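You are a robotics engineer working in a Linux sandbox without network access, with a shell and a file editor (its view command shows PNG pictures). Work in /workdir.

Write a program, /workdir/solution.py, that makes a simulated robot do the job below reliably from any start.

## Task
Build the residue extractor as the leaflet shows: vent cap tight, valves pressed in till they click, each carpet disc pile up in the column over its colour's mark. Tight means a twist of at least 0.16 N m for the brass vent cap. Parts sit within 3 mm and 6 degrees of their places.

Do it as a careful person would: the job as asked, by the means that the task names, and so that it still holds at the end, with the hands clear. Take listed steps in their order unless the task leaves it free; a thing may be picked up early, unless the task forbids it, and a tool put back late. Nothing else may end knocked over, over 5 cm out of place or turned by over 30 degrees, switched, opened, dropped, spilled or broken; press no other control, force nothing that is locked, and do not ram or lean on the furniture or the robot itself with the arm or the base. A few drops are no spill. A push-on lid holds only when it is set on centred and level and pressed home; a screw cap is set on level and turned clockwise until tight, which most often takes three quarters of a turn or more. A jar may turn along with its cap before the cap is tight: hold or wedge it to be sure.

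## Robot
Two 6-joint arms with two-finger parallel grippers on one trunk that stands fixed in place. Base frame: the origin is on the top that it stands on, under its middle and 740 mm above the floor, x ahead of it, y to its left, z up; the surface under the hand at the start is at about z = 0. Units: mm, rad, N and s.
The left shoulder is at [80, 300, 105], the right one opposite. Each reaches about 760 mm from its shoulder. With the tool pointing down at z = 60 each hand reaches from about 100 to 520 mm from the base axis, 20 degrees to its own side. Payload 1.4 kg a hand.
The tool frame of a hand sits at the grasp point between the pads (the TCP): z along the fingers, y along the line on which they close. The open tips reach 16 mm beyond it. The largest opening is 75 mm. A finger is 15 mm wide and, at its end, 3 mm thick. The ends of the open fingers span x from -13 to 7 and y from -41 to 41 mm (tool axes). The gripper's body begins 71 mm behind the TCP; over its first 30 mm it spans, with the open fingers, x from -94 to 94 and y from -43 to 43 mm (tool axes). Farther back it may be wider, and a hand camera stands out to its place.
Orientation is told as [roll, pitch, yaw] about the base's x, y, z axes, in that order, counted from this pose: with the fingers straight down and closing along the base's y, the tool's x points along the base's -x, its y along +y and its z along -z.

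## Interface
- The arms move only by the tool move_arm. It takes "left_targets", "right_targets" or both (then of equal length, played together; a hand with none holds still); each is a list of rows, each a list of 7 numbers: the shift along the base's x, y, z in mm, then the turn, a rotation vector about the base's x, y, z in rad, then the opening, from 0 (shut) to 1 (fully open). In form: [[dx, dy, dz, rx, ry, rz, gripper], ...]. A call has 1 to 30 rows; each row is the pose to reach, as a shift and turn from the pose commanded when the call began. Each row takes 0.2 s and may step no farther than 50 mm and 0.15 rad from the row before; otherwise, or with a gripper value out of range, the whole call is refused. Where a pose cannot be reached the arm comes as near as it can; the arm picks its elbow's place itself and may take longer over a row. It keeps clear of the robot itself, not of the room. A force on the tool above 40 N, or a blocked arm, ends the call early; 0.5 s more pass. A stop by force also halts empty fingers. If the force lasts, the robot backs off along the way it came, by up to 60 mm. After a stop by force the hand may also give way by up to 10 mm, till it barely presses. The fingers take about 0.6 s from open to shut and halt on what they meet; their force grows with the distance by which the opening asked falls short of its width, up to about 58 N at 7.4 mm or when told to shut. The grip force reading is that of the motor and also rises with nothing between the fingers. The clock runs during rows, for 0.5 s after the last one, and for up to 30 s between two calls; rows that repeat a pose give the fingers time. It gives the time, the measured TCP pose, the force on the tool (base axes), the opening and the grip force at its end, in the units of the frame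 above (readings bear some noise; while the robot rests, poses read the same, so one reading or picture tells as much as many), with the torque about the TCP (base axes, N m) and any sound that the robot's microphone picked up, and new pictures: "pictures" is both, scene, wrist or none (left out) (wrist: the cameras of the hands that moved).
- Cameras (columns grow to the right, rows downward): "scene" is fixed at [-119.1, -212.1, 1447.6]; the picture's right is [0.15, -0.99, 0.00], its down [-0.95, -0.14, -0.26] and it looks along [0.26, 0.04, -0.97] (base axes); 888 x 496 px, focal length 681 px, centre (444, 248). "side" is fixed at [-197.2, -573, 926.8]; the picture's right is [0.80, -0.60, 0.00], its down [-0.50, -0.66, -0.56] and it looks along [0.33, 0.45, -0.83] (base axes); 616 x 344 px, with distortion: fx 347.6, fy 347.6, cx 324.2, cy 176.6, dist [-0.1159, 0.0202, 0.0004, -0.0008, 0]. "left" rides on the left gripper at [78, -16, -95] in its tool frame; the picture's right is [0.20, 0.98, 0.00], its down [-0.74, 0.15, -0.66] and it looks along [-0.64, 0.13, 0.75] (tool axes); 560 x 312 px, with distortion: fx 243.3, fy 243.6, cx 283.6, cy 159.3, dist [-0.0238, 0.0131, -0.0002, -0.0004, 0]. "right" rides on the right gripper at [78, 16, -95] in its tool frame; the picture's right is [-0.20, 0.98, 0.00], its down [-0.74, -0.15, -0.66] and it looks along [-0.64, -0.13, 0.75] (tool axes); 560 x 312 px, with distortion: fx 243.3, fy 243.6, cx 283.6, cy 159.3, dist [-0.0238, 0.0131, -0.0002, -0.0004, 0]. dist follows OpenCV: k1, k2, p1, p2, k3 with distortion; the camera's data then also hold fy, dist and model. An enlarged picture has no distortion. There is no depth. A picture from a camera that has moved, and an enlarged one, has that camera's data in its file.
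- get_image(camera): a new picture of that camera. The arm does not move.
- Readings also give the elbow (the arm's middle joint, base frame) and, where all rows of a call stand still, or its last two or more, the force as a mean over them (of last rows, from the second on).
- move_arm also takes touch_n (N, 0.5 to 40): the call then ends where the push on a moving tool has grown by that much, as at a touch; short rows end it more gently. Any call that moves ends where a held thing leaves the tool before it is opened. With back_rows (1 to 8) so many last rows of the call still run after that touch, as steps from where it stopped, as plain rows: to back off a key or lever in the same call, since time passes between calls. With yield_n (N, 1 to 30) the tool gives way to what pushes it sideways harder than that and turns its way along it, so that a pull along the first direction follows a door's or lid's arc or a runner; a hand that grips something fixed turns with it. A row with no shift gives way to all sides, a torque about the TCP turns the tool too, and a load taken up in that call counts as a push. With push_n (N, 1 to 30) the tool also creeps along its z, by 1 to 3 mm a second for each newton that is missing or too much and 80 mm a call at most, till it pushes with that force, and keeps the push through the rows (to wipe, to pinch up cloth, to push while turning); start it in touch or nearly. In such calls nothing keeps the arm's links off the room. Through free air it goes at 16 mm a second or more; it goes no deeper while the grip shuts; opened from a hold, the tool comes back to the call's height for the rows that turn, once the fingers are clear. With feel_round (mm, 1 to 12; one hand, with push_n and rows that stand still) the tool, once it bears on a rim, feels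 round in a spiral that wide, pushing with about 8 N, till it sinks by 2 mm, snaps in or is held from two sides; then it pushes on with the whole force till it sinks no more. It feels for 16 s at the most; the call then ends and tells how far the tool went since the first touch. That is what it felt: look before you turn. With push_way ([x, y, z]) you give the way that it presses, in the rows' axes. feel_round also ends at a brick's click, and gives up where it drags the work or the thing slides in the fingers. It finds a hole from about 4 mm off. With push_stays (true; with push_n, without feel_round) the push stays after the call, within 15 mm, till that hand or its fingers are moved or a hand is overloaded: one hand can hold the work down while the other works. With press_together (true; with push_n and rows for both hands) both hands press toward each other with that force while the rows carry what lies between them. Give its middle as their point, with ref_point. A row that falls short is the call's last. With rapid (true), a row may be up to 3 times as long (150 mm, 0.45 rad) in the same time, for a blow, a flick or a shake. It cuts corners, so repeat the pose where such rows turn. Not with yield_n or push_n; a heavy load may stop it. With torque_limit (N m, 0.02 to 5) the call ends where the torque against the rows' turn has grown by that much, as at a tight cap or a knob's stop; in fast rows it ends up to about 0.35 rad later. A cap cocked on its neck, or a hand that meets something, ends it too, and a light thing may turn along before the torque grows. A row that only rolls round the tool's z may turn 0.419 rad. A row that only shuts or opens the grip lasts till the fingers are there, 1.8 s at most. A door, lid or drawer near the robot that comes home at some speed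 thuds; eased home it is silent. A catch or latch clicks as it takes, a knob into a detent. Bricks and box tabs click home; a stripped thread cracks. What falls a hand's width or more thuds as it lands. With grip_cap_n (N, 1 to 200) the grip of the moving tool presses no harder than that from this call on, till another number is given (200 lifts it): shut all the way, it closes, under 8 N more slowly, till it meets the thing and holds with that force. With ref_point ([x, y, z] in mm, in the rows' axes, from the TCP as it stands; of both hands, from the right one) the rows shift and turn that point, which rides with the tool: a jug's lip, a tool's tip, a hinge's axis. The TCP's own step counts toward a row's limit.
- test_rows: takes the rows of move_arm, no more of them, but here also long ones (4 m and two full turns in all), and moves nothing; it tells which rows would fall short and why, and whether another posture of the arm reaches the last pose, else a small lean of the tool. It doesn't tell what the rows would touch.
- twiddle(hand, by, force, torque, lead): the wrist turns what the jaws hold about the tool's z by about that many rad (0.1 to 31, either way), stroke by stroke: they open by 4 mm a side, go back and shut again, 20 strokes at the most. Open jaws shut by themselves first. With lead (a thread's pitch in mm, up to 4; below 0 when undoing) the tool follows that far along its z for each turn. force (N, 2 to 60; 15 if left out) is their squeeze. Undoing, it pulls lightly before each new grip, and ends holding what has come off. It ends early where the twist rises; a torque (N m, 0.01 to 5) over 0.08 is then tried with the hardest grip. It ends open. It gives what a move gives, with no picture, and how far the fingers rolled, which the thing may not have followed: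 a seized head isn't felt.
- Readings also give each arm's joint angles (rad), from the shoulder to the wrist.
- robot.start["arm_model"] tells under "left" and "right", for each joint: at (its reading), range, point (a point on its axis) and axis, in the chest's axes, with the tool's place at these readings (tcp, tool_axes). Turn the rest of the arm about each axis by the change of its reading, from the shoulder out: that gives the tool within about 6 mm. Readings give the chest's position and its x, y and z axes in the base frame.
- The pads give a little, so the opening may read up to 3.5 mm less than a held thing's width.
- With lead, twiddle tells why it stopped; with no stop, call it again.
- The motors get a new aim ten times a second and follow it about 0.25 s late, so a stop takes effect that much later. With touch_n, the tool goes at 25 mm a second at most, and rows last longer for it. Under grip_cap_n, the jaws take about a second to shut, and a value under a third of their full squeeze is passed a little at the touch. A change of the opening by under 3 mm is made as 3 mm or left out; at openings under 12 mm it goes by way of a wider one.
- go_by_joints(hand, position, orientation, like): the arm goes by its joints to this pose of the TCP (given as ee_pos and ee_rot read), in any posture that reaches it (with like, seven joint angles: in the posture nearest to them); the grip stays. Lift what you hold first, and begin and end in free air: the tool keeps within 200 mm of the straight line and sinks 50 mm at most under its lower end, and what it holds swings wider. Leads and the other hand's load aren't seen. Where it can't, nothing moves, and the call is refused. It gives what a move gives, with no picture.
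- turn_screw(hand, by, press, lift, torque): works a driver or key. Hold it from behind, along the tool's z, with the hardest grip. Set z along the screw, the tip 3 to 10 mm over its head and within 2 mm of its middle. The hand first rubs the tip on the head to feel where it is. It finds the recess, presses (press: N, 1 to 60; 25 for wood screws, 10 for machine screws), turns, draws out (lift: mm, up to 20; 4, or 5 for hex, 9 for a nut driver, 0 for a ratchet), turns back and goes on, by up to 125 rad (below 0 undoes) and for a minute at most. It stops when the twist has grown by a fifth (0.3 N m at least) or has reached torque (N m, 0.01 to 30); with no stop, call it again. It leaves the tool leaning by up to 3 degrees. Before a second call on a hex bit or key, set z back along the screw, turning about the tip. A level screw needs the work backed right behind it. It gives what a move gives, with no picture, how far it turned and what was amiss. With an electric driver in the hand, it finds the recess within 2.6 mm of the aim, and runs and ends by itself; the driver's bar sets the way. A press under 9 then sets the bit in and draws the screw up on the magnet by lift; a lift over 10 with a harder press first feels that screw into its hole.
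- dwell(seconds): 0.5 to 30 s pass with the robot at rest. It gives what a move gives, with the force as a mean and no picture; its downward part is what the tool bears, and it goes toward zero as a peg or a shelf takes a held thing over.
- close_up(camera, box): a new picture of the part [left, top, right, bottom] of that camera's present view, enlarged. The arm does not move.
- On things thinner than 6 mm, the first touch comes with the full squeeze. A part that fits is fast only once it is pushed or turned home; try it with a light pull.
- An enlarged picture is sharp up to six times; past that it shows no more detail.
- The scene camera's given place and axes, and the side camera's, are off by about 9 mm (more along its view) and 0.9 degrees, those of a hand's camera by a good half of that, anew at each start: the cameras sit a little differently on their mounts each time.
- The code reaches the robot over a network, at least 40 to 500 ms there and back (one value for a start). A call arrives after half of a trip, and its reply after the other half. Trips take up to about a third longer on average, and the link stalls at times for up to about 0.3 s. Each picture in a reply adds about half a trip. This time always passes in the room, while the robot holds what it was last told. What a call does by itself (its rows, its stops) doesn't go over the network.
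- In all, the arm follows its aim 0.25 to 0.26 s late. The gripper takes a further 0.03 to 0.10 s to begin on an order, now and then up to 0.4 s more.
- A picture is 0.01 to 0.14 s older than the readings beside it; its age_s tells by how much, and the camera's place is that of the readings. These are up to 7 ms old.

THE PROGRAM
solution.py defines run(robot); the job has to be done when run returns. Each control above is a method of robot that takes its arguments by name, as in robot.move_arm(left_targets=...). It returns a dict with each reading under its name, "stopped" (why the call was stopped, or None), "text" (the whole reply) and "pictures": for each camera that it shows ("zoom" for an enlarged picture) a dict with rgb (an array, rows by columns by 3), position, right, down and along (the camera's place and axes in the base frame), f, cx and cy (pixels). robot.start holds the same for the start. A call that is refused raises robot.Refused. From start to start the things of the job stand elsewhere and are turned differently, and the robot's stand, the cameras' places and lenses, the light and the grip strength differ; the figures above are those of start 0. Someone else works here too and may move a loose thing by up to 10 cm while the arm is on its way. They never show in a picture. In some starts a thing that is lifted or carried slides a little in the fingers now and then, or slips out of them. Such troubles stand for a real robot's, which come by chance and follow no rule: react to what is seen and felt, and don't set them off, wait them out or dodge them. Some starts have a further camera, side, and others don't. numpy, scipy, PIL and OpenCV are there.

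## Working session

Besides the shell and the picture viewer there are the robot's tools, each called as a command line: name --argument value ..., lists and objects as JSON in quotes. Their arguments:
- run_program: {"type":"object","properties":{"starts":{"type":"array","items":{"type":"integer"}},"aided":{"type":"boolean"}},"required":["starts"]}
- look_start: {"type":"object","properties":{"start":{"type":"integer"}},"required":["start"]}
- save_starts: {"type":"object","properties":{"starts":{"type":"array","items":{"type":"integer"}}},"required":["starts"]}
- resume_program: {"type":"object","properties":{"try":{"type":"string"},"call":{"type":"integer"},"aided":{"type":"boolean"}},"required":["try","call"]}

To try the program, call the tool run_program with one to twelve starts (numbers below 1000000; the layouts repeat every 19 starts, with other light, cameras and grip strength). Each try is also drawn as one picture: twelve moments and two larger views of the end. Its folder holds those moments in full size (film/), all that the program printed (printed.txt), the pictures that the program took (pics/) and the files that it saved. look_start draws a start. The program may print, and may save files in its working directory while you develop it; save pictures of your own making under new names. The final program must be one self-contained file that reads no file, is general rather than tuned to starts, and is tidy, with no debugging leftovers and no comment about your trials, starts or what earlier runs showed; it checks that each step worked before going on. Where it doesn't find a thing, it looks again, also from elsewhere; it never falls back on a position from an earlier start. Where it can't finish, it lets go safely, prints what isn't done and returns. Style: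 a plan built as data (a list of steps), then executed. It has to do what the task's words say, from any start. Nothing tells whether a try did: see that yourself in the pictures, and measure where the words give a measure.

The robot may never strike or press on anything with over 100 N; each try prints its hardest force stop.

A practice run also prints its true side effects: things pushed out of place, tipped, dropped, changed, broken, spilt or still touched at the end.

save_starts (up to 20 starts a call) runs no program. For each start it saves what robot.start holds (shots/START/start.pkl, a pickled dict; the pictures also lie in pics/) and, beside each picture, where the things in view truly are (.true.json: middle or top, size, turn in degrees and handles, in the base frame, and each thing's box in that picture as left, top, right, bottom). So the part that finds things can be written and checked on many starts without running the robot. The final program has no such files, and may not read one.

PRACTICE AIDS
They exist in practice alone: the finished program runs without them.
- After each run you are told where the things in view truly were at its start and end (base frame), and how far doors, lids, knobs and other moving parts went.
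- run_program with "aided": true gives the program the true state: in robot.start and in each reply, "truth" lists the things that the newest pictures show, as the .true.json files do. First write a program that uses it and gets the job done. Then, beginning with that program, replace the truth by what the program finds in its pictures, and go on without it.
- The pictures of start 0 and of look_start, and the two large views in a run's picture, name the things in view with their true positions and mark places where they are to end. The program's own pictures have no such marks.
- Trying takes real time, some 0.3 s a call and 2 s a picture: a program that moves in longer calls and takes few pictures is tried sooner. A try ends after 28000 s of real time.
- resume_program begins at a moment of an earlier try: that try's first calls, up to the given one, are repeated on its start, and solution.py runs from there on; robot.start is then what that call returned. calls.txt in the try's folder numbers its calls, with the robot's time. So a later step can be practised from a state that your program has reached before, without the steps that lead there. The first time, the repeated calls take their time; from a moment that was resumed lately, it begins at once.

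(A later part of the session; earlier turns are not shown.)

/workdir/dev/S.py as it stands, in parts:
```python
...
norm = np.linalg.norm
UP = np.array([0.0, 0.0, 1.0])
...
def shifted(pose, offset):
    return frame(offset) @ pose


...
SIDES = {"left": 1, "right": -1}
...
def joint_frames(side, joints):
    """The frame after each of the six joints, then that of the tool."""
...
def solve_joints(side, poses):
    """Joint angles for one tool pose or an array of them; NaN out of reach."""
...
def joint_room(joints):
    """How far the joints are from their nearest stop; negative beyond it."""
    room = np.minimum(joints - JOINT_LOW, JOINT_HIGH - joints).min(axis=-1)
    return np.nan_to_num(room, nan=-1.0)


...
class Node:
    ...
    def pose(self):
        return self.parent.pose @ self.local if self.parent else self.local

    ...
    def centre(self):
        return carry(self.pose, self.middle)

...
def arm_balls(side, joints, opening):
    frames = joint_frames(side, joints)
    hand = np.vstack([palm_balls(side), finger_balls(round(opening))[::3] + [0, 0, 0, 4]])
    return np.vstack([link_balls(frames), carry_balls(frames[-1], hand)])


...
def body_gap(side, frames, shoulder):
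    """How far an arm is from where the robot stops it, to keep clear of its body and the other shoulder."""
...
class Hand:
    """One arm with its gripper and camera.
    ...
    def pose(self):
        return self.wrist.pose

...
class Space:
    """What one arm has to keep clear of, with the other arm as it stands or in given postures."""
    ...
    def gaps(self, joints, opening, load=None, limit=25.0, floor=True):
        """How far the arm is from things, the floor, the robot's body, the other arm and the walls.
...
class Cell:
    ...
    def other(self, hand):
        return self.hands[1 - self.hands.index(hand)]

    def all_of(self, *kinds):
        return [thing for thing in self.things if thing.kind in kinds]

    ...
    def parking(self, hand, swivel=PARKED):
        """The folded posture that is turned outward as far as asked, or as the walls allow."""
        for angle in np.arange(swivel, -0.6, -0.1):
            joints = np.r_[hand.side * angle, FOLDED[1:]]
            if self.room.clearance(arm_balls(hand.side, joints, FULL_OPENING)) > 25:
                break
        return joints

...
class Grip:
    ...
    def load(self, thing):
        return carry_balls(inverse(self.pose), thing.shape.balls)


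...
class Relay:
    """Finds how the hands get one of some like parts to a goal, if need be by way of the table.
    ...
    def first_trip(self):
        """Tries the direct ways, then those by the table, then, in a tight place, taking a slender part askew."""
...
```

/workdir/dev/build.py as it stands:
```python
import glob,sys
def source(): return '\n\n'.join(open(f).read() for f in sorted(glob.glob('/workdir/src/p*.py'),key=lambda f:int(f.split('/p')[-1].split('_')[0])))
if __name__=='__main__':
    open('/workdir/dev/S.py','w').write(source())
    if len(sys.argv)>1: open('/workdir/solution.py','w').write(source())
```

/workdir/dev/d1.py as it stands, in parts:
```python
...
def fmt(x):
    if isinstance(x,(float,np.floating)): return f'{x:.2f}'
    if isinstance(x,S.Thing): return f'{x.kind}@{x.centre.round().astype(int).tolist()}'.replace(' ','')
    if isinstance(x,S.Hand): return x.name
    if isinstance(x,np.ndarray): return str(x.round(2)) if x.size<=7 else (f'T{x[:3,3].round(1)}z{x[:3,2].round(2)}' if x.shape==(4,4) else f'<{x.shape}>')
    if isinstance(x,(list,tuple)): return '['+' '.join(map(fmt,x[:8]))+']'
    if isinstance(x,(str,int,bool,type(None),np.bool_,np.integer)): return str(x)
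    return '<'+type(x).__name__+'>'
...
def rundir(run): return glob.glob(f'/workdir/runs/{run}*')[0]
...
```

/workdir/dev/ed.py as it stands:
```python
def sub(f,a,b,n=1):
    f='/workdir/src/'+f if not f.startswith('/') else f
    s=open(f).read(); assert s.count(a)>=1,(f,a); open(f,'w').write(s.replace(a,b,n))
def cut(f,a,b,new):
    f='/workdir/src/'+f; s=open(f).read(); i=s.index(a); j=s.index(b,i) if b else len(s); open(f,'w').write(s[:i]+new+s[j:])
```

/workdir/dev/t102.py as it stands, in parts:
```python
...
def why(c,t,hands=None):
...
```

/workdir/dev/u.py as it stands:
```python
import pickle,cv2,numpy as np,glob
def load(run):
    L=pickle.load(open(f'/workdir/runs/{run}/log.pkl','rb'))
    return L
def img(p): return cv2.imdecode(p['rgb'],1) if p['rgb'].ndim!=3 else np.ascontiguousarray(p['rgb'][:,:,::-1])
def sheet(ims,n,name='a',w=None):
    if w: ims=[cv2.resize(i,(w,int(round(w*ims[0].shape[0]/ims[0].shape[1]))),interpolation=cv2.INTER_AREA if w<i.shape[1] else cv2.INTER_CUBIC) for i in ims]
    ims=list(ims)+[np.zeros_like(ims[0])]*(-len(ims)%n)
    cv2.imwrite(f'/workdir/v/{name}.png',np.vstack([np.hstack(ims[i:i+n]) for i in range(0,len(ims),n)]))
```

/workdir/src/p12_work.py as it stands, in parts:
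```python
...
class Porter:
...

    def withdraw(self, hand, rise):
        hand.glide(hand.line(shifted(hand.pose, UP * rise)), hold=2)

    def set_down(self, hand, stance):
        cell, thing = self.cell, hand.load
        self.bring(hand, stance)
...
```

```bash
cd /workdir; cat src/p7*; cat src/p8*
```

```text
# ------------------------------------------------------------ driving an arm

WEIGHTS = {"rack": 0.8, "lid": 1.6, "cap": 0.4}


class Trouble(Exception):
    """A step that did not go as it should."""


class Hand:
    """One arm with its gripper and camera.

    The joints stick and trail their aim. So the aim leads each joint by its
    friction band while it moves, and returns to the band's middle at rest.
    """

    BAND = np.array([0.01, 0.018, 0.02, 0.023, 0.02, 0.016])
    RESPONSE = np.array([0.38, 0.55, 0.55, 0.33, 0.33, 0.38])
    STIFFNESS = np.array([80.0, 80.0, 80.0, 10.0, 10.0, 10.0]) * 1000

    def __init__(self, cell, name):
        self.cell, self.name, self.side = cell, name, SIDES[name]
        start = cell.robot.start
        self.wrist = Wrist(cell.filter, self.side, self.read_joints(start))
        self.camera = Node(cell.filter, camera_pose(start["pictures"][name]),
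                           [4.5] * 3 + [0.005] * 3, self.wrist, (0, 0, 0))
        self.lens = View(start["pictures"][name], self.camera)
        self.leads = np.array([-self.BAND, self.BAND])
        self.squeeze = None
        self.load, self.load_width, self.mishaps = None, 0.0, []
        self.read(start)
        self.aim, self.grip = self.wrist.joints, self.opening

    def read_joints(self, reply):
        """Joint angles, from their coarse readings sharpened by the tool's pose."""
        a, b, _, c, d, e, f = reply[self.name + "_joint angles"]
        joints = np.array([-self.side * a, b, c, d, -self.side * (e - np.pi / 2), -self.side * f])
        axes = Rotation.from_euler("xyz", reply[self.name + "_ee_rot"]).as_matrix() @ FINGERS_DOWN
        told, pose = frame(reply[self.name + "_ee_pos"], axes), tool_pose(self.side, joints)
        weights = np.repeat([0.006, 1.0], 3)
        slopes = joint_twists(self.side, joints, pose[:3, 3]) * weights[:, None]
        miss = twist_between(pose, told, pose[:3, 3]) * weights
        return joints + np.linalg.solve(slopes.T @ slopes + np.eye(6), slopes.T @ miss)

    def read(self, reply):
        self.wrist.read(self.read_joints(reply))
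        self.opening = float(reply[self.name + "_opening"])

    @property
    def pose(self):
        return self.wrist.pose

    @property
    def joints(self):
        return self.wrist.angles

    def fingers_at(self, pose):
        return finger_shape(round(max(self.opening, self.load_width), 1)).solids.moved(pose).grown(0.7)

    def solids_at(self, joints):
        frames = joint_frames(self.side, joints)
        balls = np.vstack([link_balls(frames), carry_balls(frames[-1], palm_balls(self.side))])
        return Solids.join([self.fingers_at(frames[-1]), ball_solids(balls)])

    @property
    def load_balls(self):
        return self.load and carry_balls(self.load.local, self.load.shape.balls)

    @property
    def sag(self):
        return self.sag_at(self.joints)

    def sag_at(self, joints):
        if not self.load:
            return np.zeros(6)
        return self.bias(joints, UP * WEIGHTS.get(self.load.kind, 0.1), carry(self.load.local, self.load.middle))

    @property
    def rest_aim(self):
        return self.wrist.joints + self.leads.mean(0) + self.sag

    def room(self, joints):
        """How far true joint angles, or their readings, are from the nearest stop."""
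        return np.minimum(joint_room(joints), joint_room(self.wrist.reading_for(joints)))

    def take_aim(self):
        """Tells the arm to stay where it is, after which its aim is known."""
        self.aim = a, b, c, d, e, f = within_stops(self.rest_aim)
        pose = tool_pose(self.side, self.aim)
        angles = Rotation.from_matrix(pose[:3, :3] @ FINGERS_DOWN).as_euler("xyz")
        posture = np.array([-self.side * a, b, 0, c, d, np.pi / 2 - self.side * e, -self.side * f])
        with suppress(Trouble):
            self.cell.call("go_by_joints", hand=self.name, position=pose[:3, 3].tolist(),
                           orientation=angles.tolist(), like=posture.tolist())

    def send(self, aims, **options):
        """Runs through the joint aims, a row each, split where a row is too long."""
        aims = within_stops(aims)
        stops, last = [], tool_pose(self.side, self.aim)
        for start, end in zip([self.aim, *aims], aims):
            for count in itertools.count(1):
                part = [start + (end - start) * (i + 1) / count for i in range(count)]
                poses = [tool_pose(self.side, aim) for aim in part]
                steps = np.array([twist_between(a, b, a[:3, 3]) for a, b in zip([last, *poses], poses)])
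                if norm(steps[:, :3], axis=1).max() < 48 and norm(steps[:, 3:], axis=1).max() < 0.145:
                    break
            stops, last = stops + list(zip(part, poses)), poses[-1]
        if self.squeeze:
            options["grip_cap_n"] = self.squeeze
        for first in range(0, len(stops), 30):
            batch, origin = stops[first:first + 30], tool_pose(self.side, self.aim)
            rows = [self.row(origin, pose, self.grip) for _, pose in batch]
            reply = self.cell.call("move_arm", **{self.name + "_targets": rows}, **options)
            self.aim = batch[-1][0]
            if reply["stopped"]:
                self.aim = self.wrist.joints
                raise Trouble(f"the {self.name} arm was stopped: {reply['stopped']}")

    def objection(self, path, opening):
        """How the robot, which keeps clear of itself, takes some joint angles: 0 if they are free,
        infinite if it won't follow them, 0.5 if they leave no play at their end or it cannot tell."""
        path = [self.wrist.reading_for(joints) for joints in path[-12:]]
        aloft = np.r_[np.clip(path[0][0], -0.9, 0.9), 0.0, 1.3, 1.0, 0.0, path[0][5]]
        lead_in = [*np.linspace(self.aim, aloft, 7)[1:], *np.linspace(aloft, path[0], 7)[1:-1]]
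        poses = [tool_pose(self.side, joints) for joints in lead_in + path]
        play = [shifted(poses[-1], (x, y, -3)) for x, y in ((7, 0), (0, 7), (-7, 0), (0, -7))]
        rows = [self.row(tool_pose(self.side, self.aim), pose, opening) for pose in poses + play]
        answer = self.cell.call("test_rows", **{self.name + "_targets": rows})["text"]
        short = re.search(r"\(row (\d+): ([^;]*)", answer)
        if not short:
            return 0.0
        return math.inf if len(lead_in) < int(short[1]) <= len(poses) and "other arm" not in short[2] else 0.5

    @staticmethod
    def row(origin, pose, opening):
        return [*twist_between(origin, pose, origin[:3, 3]).tolist(), min(1.0, opening / FULL_OPENING)]

    def bias(self, joints, force, point=(0, 0, 0)):
        """The shift of the aim that makes a point in the tool frame push with a force."""
        place = carry(tool_pose(self.side, joints), point)
        return joint_twists(self.side, joints, place)[:3].T @ force / self.STIFFNESS

    def glide(self, path, hold=3, free=True, force=None, point=(0, 0, 0), relax=True, **options):
        """Follows true joint angles and comes to rest at the last of them."""
        path = [self.wrist.reading_for(joints) for joints in path]
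        aims, way, last = [], np.zeros(6), self.wrist.joints
        for joints in path:
            moving = np.abs(joints - last) > 0.0008
            way, last = np.where(moving, np.sign(joints - last), way), np.where(moving, joints, last)
            aims.append(joints + self.leads.mean(0) + way * (self.leads[1] - self.leads[0]) / 2)
        aims += [aims[-1]] * (hold - 1) + [path[-1] + self.leads.mean(0)] * relax
        if force is not None:
            aims = [aim + self.bias(aim, force, point) for aim in aims]
        aims = [aim + self.sag_at(aim) for aim in aims]
        self.send(aims, **options)
        miss = path[-1] - self.wrist.joints
        if free and np.abs(miss).max() > 0.04:
            self.take_aim()
            self.send([*spaced(self.aim, aims[-2], 0.05), aims[-2], aims[-1]])
            if np.abs(path[-1] - self.wrist.joints).max() > 0.05:
                self.take_aim()
                raise Trouble(f"the {self.name} arm did not get where it was sent")
        elif free and hold >= 3 and np.abs(miss).max() < 0.03:
            self.learn(way, 0.45 * np.clip(miss, -0.012, 0.012))

    def line(self, *targets, step=8.0):
        """Joint angles along straight lines through tool poses."""
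        poses = []
        for start, end in zip([self.pose, *targets], targets):
            twists = spaced(np.zeros(6), twist_between(start, end, start[:3, 3]), [step] * 3 + [step / 120] * 3)
            poses += [nudged(start, twist, start[:3, 3]) for twist in twists]
        path = solve_joints(self.side, np.array(poses))
        if joint_room(path).min() < -0.2:
            raise Trouble(f"the {self.name} arm cannot keep to a straight line")
        return [kept_within_stops(self.side, joints, pose) for joints, pose in zip(path, poses)]

    def dip(self, angle):
        """Turns the shoulder alone, and leads it farther as long as it has not come along."""
        start, shoulder = self.joints, np.eye(6)[1]
        for lead in (0, 0.006, 0.012, 0.018):
            self.glide(spaced(self.joints, start + shoulder * (angle + math.copysign(lead, angle)), 0.008), free=False)
            if (self.joints - start)[1] / angle > 0.7:
                break

    def pulse(self, change):
        """A brief tug that moves stuck joints by a small, bounded amount."""
        way, before = np.sign(change), self.wrist.joints
        tug = np.where(way > 0, self.leads[1], self.leads[0]) + way * 0.003 + change / self.RESPONSE
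        self.send([np.where(way != 0, before + self.sag + tug, self.rest_aim), self.rest_aim + change])
        short = (change - (self.wrist.joints - before)) / self.RESPONSE
        self.learn(way, 0.7 * np.clip(short, -0.016, 0.016))

    def learn(self, way, shift):
        """Shifts the edges of the friction bands that the joints just ran on."""
        self.leads += shift * np.array([way < 0, way > 0]) + 0.4 * shift * np.array([way > 0, way < 0])
        middle, half = self.leads.mean(0), (self.leads[1] - self.leads[0]) / 2
        half = np.clip(half, 0.6 * self.BAND, 1.7 * self.BAND)
        self.leads = np.clip(middle, -0.012, 0.012) + np.outer([-1, 1], half)

    def expect(self, joints):
        """Draws the friction bands toward their usual widths in a new posture."""
        band = self.BAND.copy()
        band[1] = 0.009 + norm((tool_pose(self.side, joints)[:3, 3] - arm_root(self.side))[:2]) / 35000
        self.leads += 0.4 * (np.array([-band, band]) - self.leads)

    def small_step(self, point, twist, scales):
        """The joint change for a small twist about a point. It moves as few joints as
        will put the tool's turn right, since each one that comes unstuck lands a little off."""
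        slopes = scales @ joint_twists(self.side, self.joints, point)
        wanted, best = scales @ twist, (math.inf, None)
        for used in map(np.array, itertools.product((0, 1), repeat=6)):
            part = slopes * used
            change = np.linalg.solve(part.T @ part + np.eye(6) * 100, part.T @ wanted)
            cost = np.sum((part @ change - wanted) ** 2) + np.sum((part * (0.0007 + 0.2 * np.abs(change))) ** 2)
            best = min(best, (cost + 100 * change @ change, change), key=lambda item: item[0])
        if np.abs(slopes @ best[1] - wanted)[3:].max() < 0.9:
            return best[1]
        change = np.linalg.solve(slopes.T @ slopes + np.eye(6) * 30, slopes.T @ wanted)
        return change / max(1.0, np.abs(change).max() / 0.15)

    def steer(self, miss, scales, tries=7):
        """Nudges the arm till the scaled twist that miss() gives is within one, and tells whether it
        came near that. If not, it may have met something, and what it felt is not learnt."""
        leads = self.leads.copy()
        for attempt in range(tries):
            point, twist = miss()
            if np.abs(scales @ twist).max() < 1:
                return True
            if attempt == 4 and np.abs(scales @ twist).max() > 4:
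                self.leads = leads.copy()
                self.take_aim()
            change = self.small_step(point, twist, scales)
            if np.abs(change).max() > 0.016:
                self.glide([self.joints + change])
            elif change.any():
                self.pulse(change)
        near = np.abs(scales @ miss()[1]).max() < 3
        self.leads = self.leads if near else leads
        return near

    @contextmanager
    def trying(self, tool):
        """Remembers the tool pose if there is trouble at it."""
        try:
            yield
        except Trouble:
            self.mishaps.append(tool)
            raise

    def wariness(self, tools):
        """What tool poses cost for being like those at which there was trouble."""
        cost = np.zeros(tools.shape[:-2])
        for mishap in self.mishaps:
            near = norm(tools[..., :3, 3] - mishap[:3, 3], axis=-1) < 25
            cost += near * (0.7 + 2 * np.exp(-(norm(tools[..., :3, :3] - mishap[:3, :3], axis=(-2, -1)) / 0.6) ** 2))
        return cost

    def set_fingers(self, opening, squeeze=None):
        self.grip, self.squeeze = opening, squeeze or self.squeeze
        self.send([self.aim] * 2)
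# ---------------------------------------------------------------- planning

class Room:
    """A convex outline on the table, within which there is known to be no wall."""

    def __init__(self):
        self.corners, self.walls = np.zeros((0, 2)), None

    def widen(self, places, radius=0.0):
        ways = np.array([(math.cos(angle), math.sin(angle)) for angle in np.arange(16) * np.pi / 8])
        rims = np.asarray(places)[:, None, :2] + np.reshape(radius, (-1, 1, 1)) * ways
        hull = ConvexHull(np.vstack([self.corners, *rims]))
        self.corners, self.walls = hull.points[hull.vertices], hull.equations

    def clearance(self, balls):
        return 25.0 - (balls[:, :2] @ self.walls[:, :2].T + self.walls[:, 2] + balls[:, 3:]).max()


class Space:
    """What one arm has to keep clear of, with the other arm as it stands or in given postures."""

    def __init__(self, cell, hand, without=(), ceiling=0.0, postures=()):
        self.hand, self.side, self.ground, self.room = hand, hand.side, ceiling, cell.room
        self.solids = Solids.join([STAND] + [thing.solids for thing in cell.things
                                             if thing not in without and thing is not hand.load])
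        other = cell.other(hand)
        self.other = np.vstack([arm_balls(other.side, joints, other.opening) for joints in postures or [other.joints]])

    def gaps(self, joints, opening, load=None, limit=25.0, floor=True):
        """How far the arm is from things, the floor, the robot's body, the other arm and the walls.
        A load is given as balls in the tool frame."""
        frames = joint_frames(self.side, joints)
        fingers = carry_balls(frames[-1], finger_balls(round(opening)))
        palm, links = carry_balls(frames[-1], palm_balls(self.side)), link_balls(frames)
        groups = [fingers, palm, links[5:]] + ([] if load is None else [carry_balls(frames[-1], load)])
        things, balls = limit, np.vstack(groups)
        for group in groups:
            things = self.solids.clearance(group, things)
        low = balls if floor else np.vstack([palm, links[5:]])
        body = body_gap(self.side, frames, self.other[:3])
        other = ball_gap(np.vstack([fingers[::3] + [0, 0, 0, 6], palm, links[4:]]), self.other[3:]) - 22
        return np.minimum(limit, [things, lowest_point(low) - self.ground, body, other,
                                  self.room.clearance(balls)])

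    def clearance(self, joints, opening, load=None, limit=25.0, floor=True):
        return self.gaps(joints, opening, load, limit, floor).min() if joint_room(joints) > 0 else -math.inf

    def headroom(self, tool, opening, load=None, least=0.0):
        """The height, from the least on, to which the tool should rise straight to be well clear."""
        best, most = least, -math.inf
        for rise in least + np.arange(0, 101, 10):
            joints = solve_joints(self.side, shifted(tool, UP * rise))
            if self.hand.room(joints) < 0.04:
                break
            gaps = self.gaps(joints, opening, load, 12.0)
            if gaps[2:].min() < 0.8 and rise > least or gaps[0] < min(most, 0.8) - 1:
                break
            if gaps[:2].min() > most + 1:
                best, most = rise, gaps[:2].min()
        return best

    def route(self, start, goal, opening, load=None):
        """Joint waypoints from start to goal, well clear of everything, or None."""
        if joint_room(goal) < 0:
            return None
        ends = [(tool_pose(self.side, joints)[:3, 3], self.gaps(joints, opening, load)) for joints in (start, goal)]
        tightest = min(0.0, joint_room(start))

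        @lru_cache(maxsize=None)
        def is_clear(a, b, margin):
            for joints in spaced(a, b, (0.03, 0.035, 0.04, 0.06, 0.08, 0.15)):
                place = tool_pose(self.side, joints)[:3, 3]
                needs = np.min([gaps - 1.5 + 0.15 * norm(place - end) for end, gaps in ends], axis=0)
                if (joint_room(joints) < tightest
                        or (self.gaps(joints, opening, load, margin) < np.minimum(needs, margin)).any()):
                    return False
            return True

        def raised(joints):
            yield joints
            for lift in (0.12, 0.25, 0.45, 0.7):
                yield joints - np.eye(6)[1] * lift
                yield np.clip(joints + lift * np.array([0, -1.2, 0.5, 0.2, 0, 0]), JOINT_LOW + 0.1, JOINT_HIGH - 0.1)

        routes = [[start, a, b, goal] for a in raised(start) for b in raised(goal)]
        routes += [[start, a, np.r_[a[0], FOLDED[1:]], np.r_[b[0], FOLDED[1:]], b, goal]
                   for _, a, b, _ in routes]
        routes.sort(key=lambda way: norm(np.diff(way, axis=0) * [1, 1, 1, 0.6, 0.6, 0.4], axis=1).sum())
        for margin in (24.0, 10.0, 4.0):
            for way in routes:
                legs = [(tuple(a), tuple(b)) for a, b in zip(way, way[1:]) if norm(b - a) > 1e-6]
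                if all(is_clear(a, b, margin) for a, b in sorted(legs, key=lambda leg: math.dist(*leg))):
                    return [np.array(b) for _, b in legs]
        return None


FOLDED = np.array([0.0, -0.55, 2.15, 0.9, 0.0, 0.0])
PARKED, PARTS_HEIGHT = 0.6, 75.0


def posture_cost(hand, joints):
    room = hand.room(joints)
    cost = (8 * np.maximum(0, 0.3 - room) ** 2 + 0.25 * joints[..., 4] ** 2 + 0.06 * joints[..., 5] ** 2
            + 2 * np.maximum(0, 0.9 - joints[..., 2]) ** 2)
    return np.where(room > 0.06, cost, math.inf)


VIEWPOINTS = np.array([
    turn(2, bearing) @ turn(1, math.radians(dip)) @ turn(0, roll) @ frame((-distance, 0, 0))
    @ frame(axes=[[0, 0, 1], [-1, 0, 0], [0, -1, 0]]) @ turn(0, -0.22)
    for bearing in np.arange(0, 6.28, 0.35) for dip in (23, 35, 48, 61, 74, 87)
    for roll in np.arange(0, 6.28, 0.524) for distance in (250, 320, 400, 500)])


def vantages(hand, point):
    """Joint angles from which a hand's camera sees a point past the fingers, its places, and costs."""
    tools = shifted(VIEWPOINTS, point) @ inverse(hand.camera.local)
    joints, sights = solve_joints(hand.side, tools), VIEWPOINTS[:, :3, 3]
    costs = (posture_cost(hand, joints) + hand.wariness(tools) + 0.15 * np.abs(joints - hand.joints).max(1)
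             + norm(sights, axis=1) / 400)
    costs[tools[:, 2, 3] < PARTS_HEIGHT + 40] = math.inf
    return joints, point + sights, np.nan_to_num(costs, nan=math.inf, posinf=math.inf)


def from_above(joints, ways):
    """A preference for vantages that look down steeply."""
    return 4 * np.maximum(0, 0.86 - ways[:, 2])
```

```bash
cd /workdir/dev; grep -n "def joint_room" -A6 ../src/p5*; python - <<'EOF'
from ed import sub
sub('p12_work.py','''    def withdraw(self, hand, rise):
''','''    def withdraw(self, hand, rise):
        """Raises the hand straight up, though no farther than the arm reaches."""
        while rise > 16 and joint_room(solve_joints(hand.side, shifted(hand.pose, UP * rise))) < -0.1:
            rise -= 4
''')
EOF
python build.py; time GAP=0 timeout 560 python t50.py 017_ 2>&1 | cut -c1-700
```

```text
017_start190 L0 trips 19 tests 17 cpu 19 capR32:0.1+0.3 stroke26 [R0:0.0] racR16:0.0+0.1 viaR16:0.0+0.1 viaL24:0.0+0.2 viaR24:0.0+0.2 viaR16:0.0+0.1 lidR8:0.1+0.1 valL56:0.4+0.9 valL80:0.0+2.3 valL~128:0.1+0.1 valR56:0.2+1.0 
   !!set valve 4 into its port: no valve was found []
 [R24:0.1] colR32:0.0+0.0 colL40:0.0+0.1 colL40:0.0+0.1 colL40:0.0+0.6 disR24:0.0+1.9 disR24:0.2+1.9 disR24:0.0+1.9 disR24:0.0+1.9
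017_start191 L1 trips 21 tests 402 cpu 58 capL32:0.4+0.4 stroke26 [R0:0.0] racR32:0.1+0.3 viaL16:0.0+0.1 viaR16:0.0+0.2 viaR24:0.0+0.3 viaR0:0.6+0.6 lidR16:0.1+0.0 valR56:0.2+0.9 valL~96:0.2+0.0 valR56:0.4+0.9 valL~112:0.7+0.0 valR56:0.4+0.9 valL64:3.8+1.5 colL32:0.1+0.0 colL32:0.0+0.1 colR32:0.0+0.1 colL40:0.0+0.3 disR24:0.0+2.0 disR24:0.1+1.9 disR32:2.3+2.7 disR24:0.0+1.9
017_start192 L2 trips 21 tests 151 cpu 38 capR8:0.1+0.0 stroke26 [R0:0.0] racR16:0.0+0.0 viaR16:0.0+0.1 viaR8:0.0+0.6 viaR16:0.0+0.7 viaR8:0.8+0.6 lidR0:0.0+0.2 valR80:0.3+3.0 valR~104:0.0+0.1 valR56:0.2+1.2 valR~104:0.3+0.1 valR56:0.2+1.3 valR48:1.6+1.7 colR32:0.0+0.0 colR40:0.0+0.7 colR48:0.0+0.9 colR32:0.0+1.2 disR24:0.0+1.9 disR24:0.4+2.0 disR24:0.0+2.0 disR24:0.0+1.9
017_start193 L3 trips 21 tests 193 cpu 47 capL40:0.1+0.8 stroke26 [R0:0.0] racR16:0.0+0.0 viaR16:0.0+0.1 viaR16:0.0+0.2 viaR24:0.0+0.2 viaR16:0.0+0.1 lidR8:0.1+0.1 valR64:0.0+2.5 valL88:0.5+2.6 valL72:0.2+3.2 valR~88:0.3+0.1 valR56:0.2+1.0 colR32:0.0+0.0 colL40:0.1+0.1 colL40:0.2+0.1 colR40:0.0+0.2 disR~136:1.0+1.7 disL64:0.1+3.4 disR24:0.1+1.9 disR24:0.0+1.9 disR24:0.1+1.9
017_start194 L4 trips 18 tests 228 cpu 102 capR24:0.0+0.0 stroke26 [R0:0.0] racR24:0.0+0.0 viaR16:0.0+0.1 viaR8:0.0+0.6 viaR8:0.0+0.5 viaR8:2.4+0.2 lidR0:0.1+0.3 valR48:0.1+1.9 valL80:0.1+3.2 valR64:0.3+2.9 valR72:0.0+2.8 colR40:0.0+0.0 colR40:0.0+0.7 colR56:0.4+1.1 colR64:0.0+2.3 disR24:0.0+2.0 
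   !!put the yellow disc into its column: no way was found to bring a disc to its place ['disc@[143,-383,6]']
 disR24:0.0+2.0 disR24:0.1+2.0
017_start197 L7 trips 21 tests 150 cpu 28 capR24:0.0+0.0 stroke26 [R0:0.0] racL24:0.0+0.1 viaR24:0.0+0.2 viaL16:0.0+0.3 viaR16:0.0+0.3 viaL24:0.1+0.1 lidL40:0.0+0.1 valL56:0.4+0.9 valL48:0.3+1.9 valL72:0.1+3.0 valL~104:0.2+0.3 valL56:0.2+1.1 colL32:0.0+0.0 colL32:0.0+0.1 colL32:0.0+0.1 colL~24:0.5+0.8 colR64:0.1+0.4 disR32:0.1+2.1 disR24:0.0+2.0 disR24:0.0+1.9 disR24:0.1+1.9
017_start199 L9 trips 20 tests 74 cpu 24 capR8:0.0+0.0 stroke26 [R0:0.0] racR16:0.0+0.1 viaR16:0.0+0.1 viaL24:0.0+0.2 viaR24:0.0+0.2 viaR16:0.0+0.1 lidR8:0.1+0.1 valL56:0.2+0.9 valL64:0.2+1.7 valL72:0.5+2.0 valR~104:0.4+0.1 valR56:0.3+1.1 colR32:0.0+0.0 colL32:0.0+0.1 colL40:0.0+0.0 colR40:0.1+0.2 disR24:0.3+1.9 disR24:0.1+1.9 disR24:0.1+1.9 disR24:0.0+1.9
017_start200 L10 trips 24 tests 256 cpu 94 capL~136:0.0+1.5 capR40:0.1+0.6 stroke26 [R0:0.0] racR16:0.0+0.0 viaR16:0.0+0.1 viaL40:0.0+0.2 viaR16:0.0+0.4 viaL~112:0.0+0.7 viaL~56:0.1+0.0 viaR16:0.0+0.1 lidR8:0.1+0.1 valL72:0.1+1.8 valL48:0.1+2.5 valL~88:1.9+0.1 valL56:0.1+1.5 
   !!set valve 4 into its port: no valve was found []
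 [R24:0.1] colL40:0.0+0.0 colL48:0.0+0.1 colR40:0.0+0.3 colR40:0.0+0.7 disR~152:1.6+3.1 disL56:0.1+3.1 disR24:0.0+1.9 disR~24:0.2+0.1 disR24:0.0+1.9 disR24:0.0+1.9
017_start201 L11 trips 25 tests 332 cpu 132 valR~88:0.5+0.0 
   !!set the vent cap on: no way was found to bring a cap to its place ['cap@[166,-308,8]']
 stroke26 [R0:0.0] racR24:0.0+0.0 viaR16:0.0+0.1 viaR8:0.0+0.6 viaR8:0.0+0.5 viaR~56:0.9+0.0 viaR16:0.0+0.1 lidR8:0.1+0.3 valR72:0.3+2.2 valR~88:0.0+0.1 valR56:0.1+1.2 valR~96:0.0+0.1 valR56:0.1+1.3 valL~112:0.4+0.5 valR56:0.2+1.2 colR32:0.0+0.0 colR40:0.0+0.7 colR48:0.0+0.9 colR32:0.0+1.2 disR24:0.3+2.0 disR24:0.2+2.0 disR~8:0.0+0.0 disR24:0.0+2.0 disR~16:0.1+0.0 disR24:0.0+1.9
017_start204 L14 trips 23 tests 392 cpu 58 capL~136:0.0+1.5 capR40:0.0+0.6 stroke26 [R0:0.0] racR24:0.0+0.0 viaR24:0.0+0.3 viaR8:0.0+1.5 viaR16:0.0+0.9 viaR16:0.8+0.1 lidR0:0.1+0.3 valL64:0.5+1.4 valL~80:0.2+0.0 valR56:0.2+1.2 valL~72:1.2+0.0 valR56:0.3+1.2 valL~88:1.6+0.0 valR56:0.2+1.2 colR40:0.0+0.0 colR40:0.0+0.7 colR48:0.0+0.9 colR32:0.0+1.3 disR24:0.0+2.0 disR24:0.2+2.0 disR24:0.0+2.0 disR24:0.0+2.0
017_start207 L17 trips 22 tests 38 cpu 39 capR~144:0.1+1.1 capR72:0.1+1.6 stroke18 [R24:0.0] racR24:0.0+0.0 viaR16:0.0+0.1 viaR24:0.0+0.2 viaR32:0.1+0.6 viaR~64:0.8+0.8 viaR24:0.0+0.3 lidR40:0.0+0.0 valL72:0.1+1.8 valR72:0.1+1.7 valR80:0.4+2.1 valR~96:0.7+0.1 valR56:0.1+1.0 colR32:0.0+0.0 colR32:0.0+0.3 colR48:0.0+0.3 colR64:0.0+2.6 disR40:0.1+2.3 disR24:0.0+1.9 disR24:0.1+2.0 disR52:1.9+0.3
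017_start208 L18 trips 22 tests 246 cpu 48 capL~144:0.2+1.3 capR48:0.3+0.9 stroke26 [R0:0.0] racR16:0.0+0.1 viaR16:0.0+0.1 viaR16:0.0+0.2 viaR24:0.0+0.2 viaR16:0.0+0.1 lidR8:0.1+0.1 valL72:0.1+1.8 valR~104:0.1+0.1 valR56:0.2+0.9 valR~104:0.2+0.0 valR56:0.2+1.0 valR40:2.3+1.4 colL32:0.0+0.0 colL40:0.0+0.1 colL40:0.0+0.1 colL48:0.2+1.6 disR24:0.0+1.9 disR24:0.0+1.9 disR24:0.6+1.9 disR24:0.0+1.9
real	6m4.619s
user	11m28.316s
sys	0m0.801s
```

```bash
cd /workdir; grep "PICK\|TROUBLE\|SKIP" runs/029_start277/out.txt | head -12; grep "PICK\|TROUBLE\|SKIP" runs/030_start270/out.txt | head -30; cat src/p5*; cat dev/t125.py; cat dev/t102.py
```

```text
[280 317s]   PICK right cap@[165,-308,8] final lean 24 h 10 cost 1.78 0.17
[378 523s]   PICK right rack@[414,-269,32] final lean 24 h 53 cost 0.00 0.00
[387 539s]   TROUBLE the right arm was stopped: stopped in row 5 (right hand): the held thing left the tool; the commanded pose is now the measured one
[525 672s]   PICK right rack@[415,-267,32] final lean 16 h 53 cost 2.50 0.00
[554 721s]   PICK right vial@[59,-546,28] final lean 16 h 45 cost 0.00 0.06
[590 785s]   PICK right vial@[309,-574,28] final lean 8 h 45 cost 0.00 0.59
[639 854s]   PICK right vial@[112,-566,28] final lean 8 h 45 cost 0.00 0.54
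[696 919s]   PICK right vial@[541,-686,28] final lean 48 h 50 cost 0.23 1.03
[726 973s]   TROUBLE the rack was not seen under the vial
[762 1016s]   PICK right vial@[198,182,28] final lean 16 h 45 cost 0.06 1.23
[815 1099s]   PICK right lid@[426,-485,20] final lean 0 h 22.50 cost 0.08 0.26
[894 1152s]   PICK right valve@[445,-40,9] final lean 72 h 27 cost 0.26 2.19
[251 432s]   PICK right cap@[488,-13,8] final lean 24 h 10 cost 0.00 0.00
[349 645s]   PICK right rack@[382,-239,32] final lean 16 h 53 cost 0.00 0.00
[354 653s]   TROUBLE the rack is no longer where it was
[361 671s]   PICK right rack@[440,-226,32] final lean 16 h 53 cost 0.00 0.00
[394 722s]   PICK right vial@[125,-491,28] final lean 16 h 45 cost 0.00 0.17
[451 788s]   PICK right vial@[179,-194,28] final lean 0 h 45 cost 0.00 0.61
[494 868s]   PICK right vial@[421,-596,28] final lean 16 h 45 cost 0.00 0.67
[596 947s]   PICK right disc@[133,-387,6] to T[ 280. -160.    0.]z[0. 0. 1.] lean 16 h 7 cost 0.00 0.02
[639 1024s]   TROUBLE no way was found to bring a vial to its place
[677 1076s]   TROUBLE no way was found to bring a vial to its place
[707 1110s]   TROUBLE no way was found to bring a vial to its place
[737 1144s]   TROUBLE no way was found to bring a vial to its place
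[767 1177s]   TROUBLE no way was found to bring a vial to its place
[767 1177s]   SKIPPING put vial 4 into the rack
[775 1211s]   PICK right lid@[434,-460,20] final lean 0 h 22.50 cost 0.07 0.26
[809 1268s]   PICK right valve@[450,-91,10] final lean 48 h 23 cost 0.08 1.92
[879 1350s]   PICK right valve@[128,-57,10] final lean 48 h 27 cost 0.60 1.87
[961 1458s]   PICK right valve@[180,-145,10] to T[ 400.  -243.     9.5]z[-0. -1.  0.] lean 104 h 23 cost 0.01 0.10
[992 1520s]   PICK right valve@[394,-262,10] final lean 56 h 23 cost 0.17 1.32
[1033 1594s]   PICK right valve@[307,52,9] final lean 72 h 27 cost 0.04 2.83
[1081 1678s]   PICK right column@[435,110,33] final lean 32 h 60.50 cost 0.00 0.00
[1149 1774s]   PICK right column@[237,98,33] final lean 40 h 60.50 cost 0.00 0.72
[1199 1848s]   PICK right column@[84,-140,12] final lean 72 h 60.50 cost 0.00 1.32
[1264 1921s]   PICK right column@[169,6,12] final lean 72 h 60.50 cost 0.18 2.79
[1298 2008s]   PICK right disc@[423,-685,6] final lean 24 h 10 cost 0.00 1.93
[1351 2090s]   PICK right disc@[280,-161,6] final lean 24 h 10 cost 0.04 1.98
[1388 2155s]   PICK right disc@[218,-708,6] final lean 24 h 10 cost 0.00 1.98
[1431 2228s]   PICK right disc@[361,-455,6] final lean 24 h 10 cost 0.17 1.93
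# ------------------------------------------------------- the robot's own body

FULL_OPENING = 75.0
FINGER_TIP, FINGER_FRONT = 15.5, 7.0


def finger_back(z):
    return np.interp(z, (-60, -50, -40, -20, 0, FINGER_TIP), (-96, -90, -66, -42, -20, -6))


def finger_thickness(z):
    return np.interp(z, (-60, -42, -12, FINGER_TIP), (27, 20, 7.7, 2.8))


@lru_cache(maxsize=64)
def finger_shape(opening):
    """The fingers as the hand's own camera sees them, in the tool frame."""
    tip, outer, knee = (5.8, 0.1, 14.3), (6.5, 2.8, 14.9), (6.6, 7.7, -13.4)
    heel, waist = (-6.4, 0.1, 14), [(6.6, 1.4, -13.4), (-29.2, 0.7, -13.4), (-29.2, 5, -13.4)]
    root = list(itertools.product((7, -70), (3, 28), (-62,)))
    shape = Shape().box((-98, 12), (-43, 43), (-86, -61))
    for sign in (-1, 1):
        def placed(*corners):
            return (np.array(corners) + [0, opening / 2, 0]) * [1, sign, 1]
        shape.line(*placed((6.9, 19.7, -43), knee, outer, tip, heel, (-36.3, 0.8, -22)))
        shape.bulk(placed(tip, outer, knee, heel, (-6.4, 2.8, 14), *waist))
        shape.bulk(placed(knee, *waist, *root))
    return shape


@lru_cache(maxsize=64)
def finger_balls(opening):
    balls = []
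    for z in (14, 11, 7.5, 3.5, -1, -6, -12, -19, -28, -38, -50):
        radius = finger_thickness(z) / 2
        back, front = finger_back(z) + radius, FINGER_FRONT - radius
        for x in (back, *spaced([back], [front], 2 * radius + 1)[:, 0]):
            balls += [(x, sign * (opening / 2 + radius), z, radius) for sign in (-1, 1)]
    return np.array(balls)


@lru_cache(maxsize=2)
def palm_balls(side):
    rail = [(x, y, -73, 16) for x in (-85, -64, -43, -22, -1) for y in (-31, -10, 10, 31)]
    motor = [(-44, 0, -105, 34), (-44, 0, -135, 34), (-86, 0, -103, 20), (-44, 0, -166, 40)]
    stalk = [(x, -side * x / 5, -121, 14) for x in (-5, 15, 35, 55)]
    return np.array(rail + motor + stalk + [(84, -17 * side, -108, 22)], float)


UPPER_ARM = np.array([(0, 0, 0, 48), (-4, 0, 50, 46)] + [(-4, 0, z, 38) for z in np.linspace(100, 264, 4)])
FOREARM = np.array([(-60, 0, z, 38) for z in np.linspace(30, 245, 6)])
WRIST_MOTOR = np.array([(x, y, z, 19.0) for x in (-54, -77)
                        for y, z in ((0, 87), (15, 77), (-15, 77), (12, 58), (-12, 58), (0, 44))])


def link_balls(frames):
    """Balls along the upper arm (first six), the forearm and the motor beside the wrist."""
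    return np.vstack([carry_balls(pose, balls) for pose, balls in zip(frames[1:], (UPPER_ARM, FOREARM, WRIST_MOTOR))])


def arm_balls(side, joints, opening):
    frames = joint_frames(side, joints)
    hand = np.vstack([palm_balls(side), finger_balls(round(opening))[::3] + [0, 0, 0, 4]])
    return np.vstack([link_balls(frames), carry_balls(frames[-1], hand)])


def lowest_point(balls):
    return float((balls[:, 2] - balls[:, 3]).min())


def ball_gap(one, other):
    apart = norm(one[:, None, :3] - other[:, :3], axis=2)
    return float((apart - one[:, 3:] - other[:, 3]).min())


def ball_solids(balls):
    """Solids that enclose the balls."""
    planes = np.repeat(Shape().box((-1, 1), (-1, 1), (-1, 1)).solids.planes, len(balls), axis=0)
    planes[..., 3] = -np.einsum("nfi,ni->nf", planes[..., :3], balls[:, :3]) - balls[:, 3:]
    return Solids(planes, balls * [1, 1, 1, 1.25], np.ones(len(balls), bool))


def stand_shape():
    """The trunk, which leans back, and the turrets of the arms."""
    shape = Shape().turned((48, 0), (48, 32), (36, 32), (30, 105))
    for heights in ((100, 250), (250, 400), (400, 550), (550, 750)):
        shape.bulk([(x + 33 - z / 3, y, z) for x in (-22, 22) for y in (-22, 22) for z in heights])
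    for side in SIDES.values():
        x, y, _ = arm_root(side)
        shape.turned((34, 0), (34, 60), (45, 75), (45, 145), at=(x, y))
    return shape


STAND = stand_shape().solids
KEEP_OUT = np.vstack([np.linspace((60, y - 70, 43, 31), (60, y + 70, 43, 31), 11) for y in (-300, 300)]
                     + [(60, -300, 105, 33), (60, 300, 105, 33), (1, 0, 34, 41)]
                     + [np.linspace((12, 0, 75, 9), (-140, 0, 475, 20), 21)])
JAW_HULL = np.array([(-1, 35, 9, 19), (0, 47, -34, 19), (-2, 54, -65, 22), (-32, 38, -28, 24), (-49, 26, -64, 49),
                     (-85, 55, -64, 20), (-44, 0, -135, 37), (-86, 0, -103, 23), (-44, 0, -166, 43)], float)
TURRET_HULL, WRIST_HULL = np.array([(25.0, 0, 0, 32)]), np.array([(-76.0, 0, 69, 38)])
UPPER_HULL = np.linspace((11, 0, 30, 28), (-36, 0, 255, 28), 12)


def body_gap(side, frames, shoulder):
    """How far an arm is from where the robot stops it, to keep clear of its body and the other shoulder."""
    hand = np.vstack([JAW_HULL, JAW_HULL[:6] * [1, -1, 1, 1], (80, -19 * side, -114, 28)])
    moving = np.vstack([carry_balls(frames[-1], hand), carry_balls(frames[3], WRIST_HULL)])
    body = np.vstack([KEEP_OUT, carry_balls(frames[0], TURRET_HULL), carry_balls(frames[1], UPPER_HULL),
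                      shoulder - [0, 0, 0, 12]])
    return min(ball_gap(moving, body), ball_gap(carry_balls(frames[2], FOREARM), KEEP_OUT) - 4) - 2
from d1 import *
import sys
from multiprocessing import Pool
N=[0]
def obj(h,path,op): N[0]+=1; return 0.
S.Hand.objection=obj
def job(a):
    run,cp=a
    J=pickle.load(open(f'{rundir(run)}/cp/{cp:04d}.pkl','rb')); c=J.cell; F=J.fitter
    for h in c.hands: h.mishaps=[]
    st=J.open_steps()[0]; things=F.candidates(st.seat); things=[min(things,key=lambda t:t.centre[0])]; t0=time.process_time(); N[0]=0
    tr=Relay(c,things,partial(F.berth_at,st.seat)).first_trip()
    if not tr: return f'{run} {st.title} none {time.process_time()-t0:.0f}'
    sp=Space(c,tr.hand,[tr.thing],postures=[c.parking(c.other(tr.hand))]); q=solve_joints(tr.hand.side,tr.take.tool)
    sk=np.degrees(rotation_vector((inverse(tr.take.part)@tr.take.tool@inverse(tr.grip.pose))[:3,:3])).round()
    return f'{run} {st.title} {fmt(tr.thing)} {tr.hand.name} final {tr.final} lean {math.degrees(tr.grip.lean):.0f} h {tr.grip.point[2]} skew {sk} cost {tr.take.cost:.1f} {tr.put.cost:.1f} q {q.round(2)} gaps {sp.gaps(q,tr.take.opening).round()} {sp.gaps(solve_joints(tr.hand.side,tr.take.above),tr.take.opening).round()} op {tr.take.opening} tests {N[0]} cpu {time.process_time()-t0:.0f}'
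if __name__=='__main__':
    for r in Pool(2).imap(job,[('030_start270',639),('030_start282',1039),('030_start280',1161),('030_start283',932)]): print(r,flush=True)
from d1 import *
import sys,collections
def why(c,t,hands=None):
    grips=grips_of(t.kind)
    for h in hands or c.hands:
        sp=Space(c,h,[t],postures=[c.parking(c.other(h))]); b=Berth(sp,grips,equivalents(t.kind,t.pose))
        J=solve_joints(h.side,b.tools); R=h.room(J)
        ok=np.argwhere(np.isfinite(b.rough)); cnt=collections.Counter(); best=[]
        for g,p in ok[np.random.default_rng(0).permutation(len(ok))[:300]]:
            G=np.min([sp.gaps(solve_joints(h.side,shifted(b.tools[g,p],UP*z)),grips[g].width+8,floor=False) for z in (0,15,30)],0)
            cnt[['things','floor','body','other','walls'][G.argmin()] if G.min()<.8 else 'ok']+=1
            best.append((G.min(),G.round(0),round(math.degrees(grips[g].lean)),J[g,p].round(2)))
        print(h.name,fmt(t),'in range',(R>0.06).sum(),'best room',np.nanmax(R).round(2),'rough ok',len(ok),dict(cnt))
        for x in sorted(best,key=lambda x:-x[0])[:2]: print('    ',*x[1:])
if __name__=='__main__':
    job=pickle.load(open(f'{rundir(sys.argv[1])}/cp/{int(sys.argv[2]):04d}.pkl','rb')); c=job.cell
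    for t in c.all_of(sys.argv[3]):
        if not t.parent: why(c,t)
```

```bash
cd /workdir/dev; ls ../runs/029_start277/cp | head -5; ls ../runs/030_start270/cp | tr '\n' ' '; cat > t132.py <<'EOF'
from d1 import *
import sys
from t102 import why
S.Hand.objection=lambda h,p,o:0.
for run,cp,kind,near in (('029_start277',None,'cap',(165,-308)),('030_start270',None,'disc',(133,-387))):
    f=sorted(glob.glob(f'{rundir(run)}/cp/*.pkl'))[0]
    J=pickle.load(open(f,'rb')); c=J.cell
    t=min(c.all_of(kind),key=lambda t:norm(t.centre[:2]-near)); print(fmt(t),t.pose[:3,2]); why(c,t,[c.hands[1]])
    print([fmt(o) for o in c.things if norm(o.centre-t.centre)<150])
    tr=Relay(c,[t]).first_trip()
    if tr:
        sp=Space(c,tr.hand,[t],postures=[c.parking(c.other(tr.hand))]); q=solve_joints(tr.hand.side,tr.take.tool)
        print(tr.hand.name,math.degrees(tr.grip.lean),tr.take.cost,q,sp.gaps(q,tr.take.opening))
EOF
python t132.py
```

```text
0228.pkl
0319.pkl
0377.pkl
0387.pkl
0554.pkl
0251.pkl 0290.pkl 0349.pkl 0354.pkl 0393.pkl 0429.pkl 0494.pkl 0539.pkl 0617.pkl 0639.pkl 0677.pkl 0707.pkl 0737.pkl 0767.pkl 0809.pkl 0853.pkl 0929.pkl 0982.pkl 1033.pkl 1081.pkl 1142.pkl 1189.pkl 1237.pkl 1298.pkl 1351.pkl 1388.pkl 1431.pkl 1469.pkl cap@[165,-308,8] [0.01 0.   1.  ]
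right cap@[165,-308,8] in range 681 best room 0.51 rough ok 297 {'things': 101, 'body': 194, 'ok': 1, 'walls': 1}
     [ 2. 25.  1. 25. 25.] 24 [-0.71 -0.09  2.5   1.08 -0.23  0.56]
     [-0. 25.  1. 25. 25.] 16 [-0.03 -0.8   2.7   0.99  0.13  0.47]
['foot@[58,-300,1]', 'base@[269,-346,44]', 'disc@[118,-427,6]', 'cap@[165,-308,8]', 'valve@[152,-374,9]']
disc@[136,-386,6] [0. 0. 1.]
right disc@[136,-386,6] in range 1492 best room 0.55 rough ok 814 {'body': 224, 'things': 73, 'ok': 3}
     [ 3. 25.  7. 25. 25.] 24 [-0.95  0.12  2.31  1.13 -0.04  0.09]
     [ 3. 25.  6. 25. 25.] 24 [-0.94  0.11  2.31  1.14 -0.04  0.09]
['foot@[59,-301,2]', 'base@[271,-343,44]', 'vial@[127,-491,28]', 'disc@[136,-386,6]', 'vial@[136,-294,28]']
right 0.0 1.7540880065384854 [-0.63 -0.43  2.59  0.98  0.   -0.63] [ 3.4   2.95  2.16 25.   25.  ]
```

```bash
cd /workdir/dev; cat > t133.py <<'EOF'
from d1 import *
import sys
for d in sorted(glob.glob('/workdir/runs/029*')+glob.glob('/workdir/runs/030*')):
    L=pickle.load(open(d+'/log.pkl','rb')); low=[]
    for n,(m,k,r) in enumerate(L,1):
        if m!='move_arm': continue
        Q={}
        for name,side in SIDES.items():
            a,b,_,c,dd,e,f=r[name+'_joint angles']; Q[name]=np.array([-side*a,b,c,dd,-side*(e-np.pi/2),-side*f])
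        for name,side in SIDES.items():
            if name+'_targets' not in k: continue
            o='left' if name=='right' else 'right'
            g=body_gap(side,joint_frames(side,Q[name]),arm_balls(-side,Q[o],50)[:3])
            if g<8: low.append((n,name[0],round(g,1),Q[name].round(2).tolist(),np.round(r[name+'_ee_pos']).tolist()))
    print(d[-12:],len(low),[x[:3] for x in low][:25])
    if low: print('     ',min(low,key=lambda x:x[2]))
EOF
python t133.py
```

```text
029_start275 19 [(618, 'l', 5.1), (620, 'l', 5.5), (621, 'l', 5.5), (911, 'l', 5.9), (915, 'l', -1.9), (917, 'l', -2.0), (918, 'l', -2.0), (919, 'l', -2.0), (920, 'l', -2.0), (922, 'l', -7.1), (923, 'l', -7.3), (925, 'l', -6.6), (926, 'l', -5.7), (927, 'l', -6.7), (928, 'l', -6.7), (929, 'l', 4.2), (943, 'l', 5.9), (945, 'l', 6.0), (946, 'l', 6.6)]
      (923, 'l', -7.3, [-1.47, 0.02, 2.2, 0.61, -0.12, -0.61], [85.0, 5.0, 28.0])
029_start277 11 [(282, 'r', 6.5), (290, 'r', 6.4), (2040, 'r', 3.0), (2044, 'r', -9.9), (2046, 'r', -10.0), (2047, 'r', 6.1), (2108, 'r', 1.3), (2109, 'r', 1.0), (2110, 'r', 8.0), (2137, 'r', 7.8), (2139, 'r', 8.0)]
      (2046, 'r', -10.0, [-1.39, -0.46, 2.56, 1.04, -0.43, -1.68], [116.0, -441.0, 26.0])
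030_start266 12 [(472, 'r', 5.7), (474, 'r', 6.0), (475, 'r', 6.1), (476, 'r', 6.2), (477, 'r', 6.0), (1077, 'r', 6.4), (1081, 'r', 3.8), (1083, 'r', 4.9), (1084, 'r', 5.1), (1085, 'r', 5.2), (1086, 'r', 5.6), (1087, 'r', 6.1)]
      (1081, 'r', 3.8, [1.65, 0.52, 1.76, 0.85, 0.64, -1.03], [161.0, 65.0, 34.0])
030_start269 12 [(1799, 'l', 3.2), (1801, 'l', 2.9), (1805, 'l', -0.7), (1807, 'l', 2.8), (1808, 'l', 3.7), (1809, 'l', 3.7), (1810, 'l', -2.2), (1971, 'l', 2.5), (1973, 'l', 2.7), (1974, 'l', 2.7), (2349, 'r', 7.8), (2350, 'r', 7.0)]
      (1810, 'l', -2.2, [-0.5, -0.32, 2.46, 1.19, 0.17, -0.72], [122.0, 202.0, 52.0])
030_start270 5 [(600, 'r', 6.9), (604, 'r', 4.1), (606, 'r', 4.4), (607, 'r', 4.4), (608, 'r', 3.7)]
      (608, 'r', 3.7, [-1.06, -0.13, 2.35, 1.14, -0.04, 0.26], [136.0, -398.0, 41.0])
030_start273 13 [(586, 'r', 3.7), (588, 'r', 3.4), (589, 'r', 3.4), (822, 'l', 6.6), (824, 'l', 5.2), (825, 'l', 5.1), (967, 'l', 4.6), (968, 'l', 4.1), (1160, 'l', -0.3), (1164, 'l', -8.2), (1166, 'l', -8.8), (1167, 'l', -8.9), (1168, 'l', -4.4)]
      (1167, 'l', -8.9, [1.43, -0.17, 2.44, 1.31, 0.35, -0.61], [150.0, 362.0, 68.0])
030_start276 6 [(1813, 'r', -6.6), (1817, 'r', -7.8), (1819, 'r', -8.2), (1820, 'r', -6.8), (1821, 'r', -6.8), (1822, 'r', -8.4)]
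      (1822, 'r', -8.4, [-0.97, -0.22, 2.37, 1.21, -0.04, 0.25], [133.0, -377.0, 53.0])
030_start278 9 [(1479, 'l', -0.3), (1481, 'l', 2.4), (1482, 'l', 2.0), (1483, 'l', 1.5), (1579, 'l', 6.9), (1581, 'l', 7.5), (1582, 'l', 7.0), (1583, 'l', 7.5), (1584, 'l', 7.3)]
      (1479, 'l', -0.3, [-1.39, -0.16, 2.24, 0.6, 0.33, 0.67], [87.0, 2.0, 70.0])
030_start279 0 []
030_start280 3 [(354, 'r', 7.8), (356, 'r', 7.7), (357, 'r', 7.9)]
      (356, 'r', 7.7, [0.0, -0.58, 2.51, 1.12, 0.06, 0.54], [172.0, -286.0, 53.0])
030_start281 0 []
030_start282 7 [(165, 'r', 5.3), (167, 'r', 5.8), (168, 'r', 6.0), (1101, 'r', 4.5), (1229, 'r', 7.9), (1657, 'r', 7.2), (1937, 'r', 6.6)]
      (1101, 'r', 4.5, [-0.69, 0.28, 2.2, 1.4, 0.11, -0.17], [120.0, -382.0, 55.0])
030_start283 0 []
030_start284 7 [(899, 'l', 5.9), (901, 'l', 6.2), (902, 'l', 6.4), (1549, 'r', -3.0), (1553, 'r', -1.8), (1555, 'r', -2.1), (1556, 'r', -3.8)]
      (1556, 'r', -3.8, [-0.46, -0.69, 2.51, 1.16, 0.41, 1.28], [166.0, -384.0, 65.0])
```

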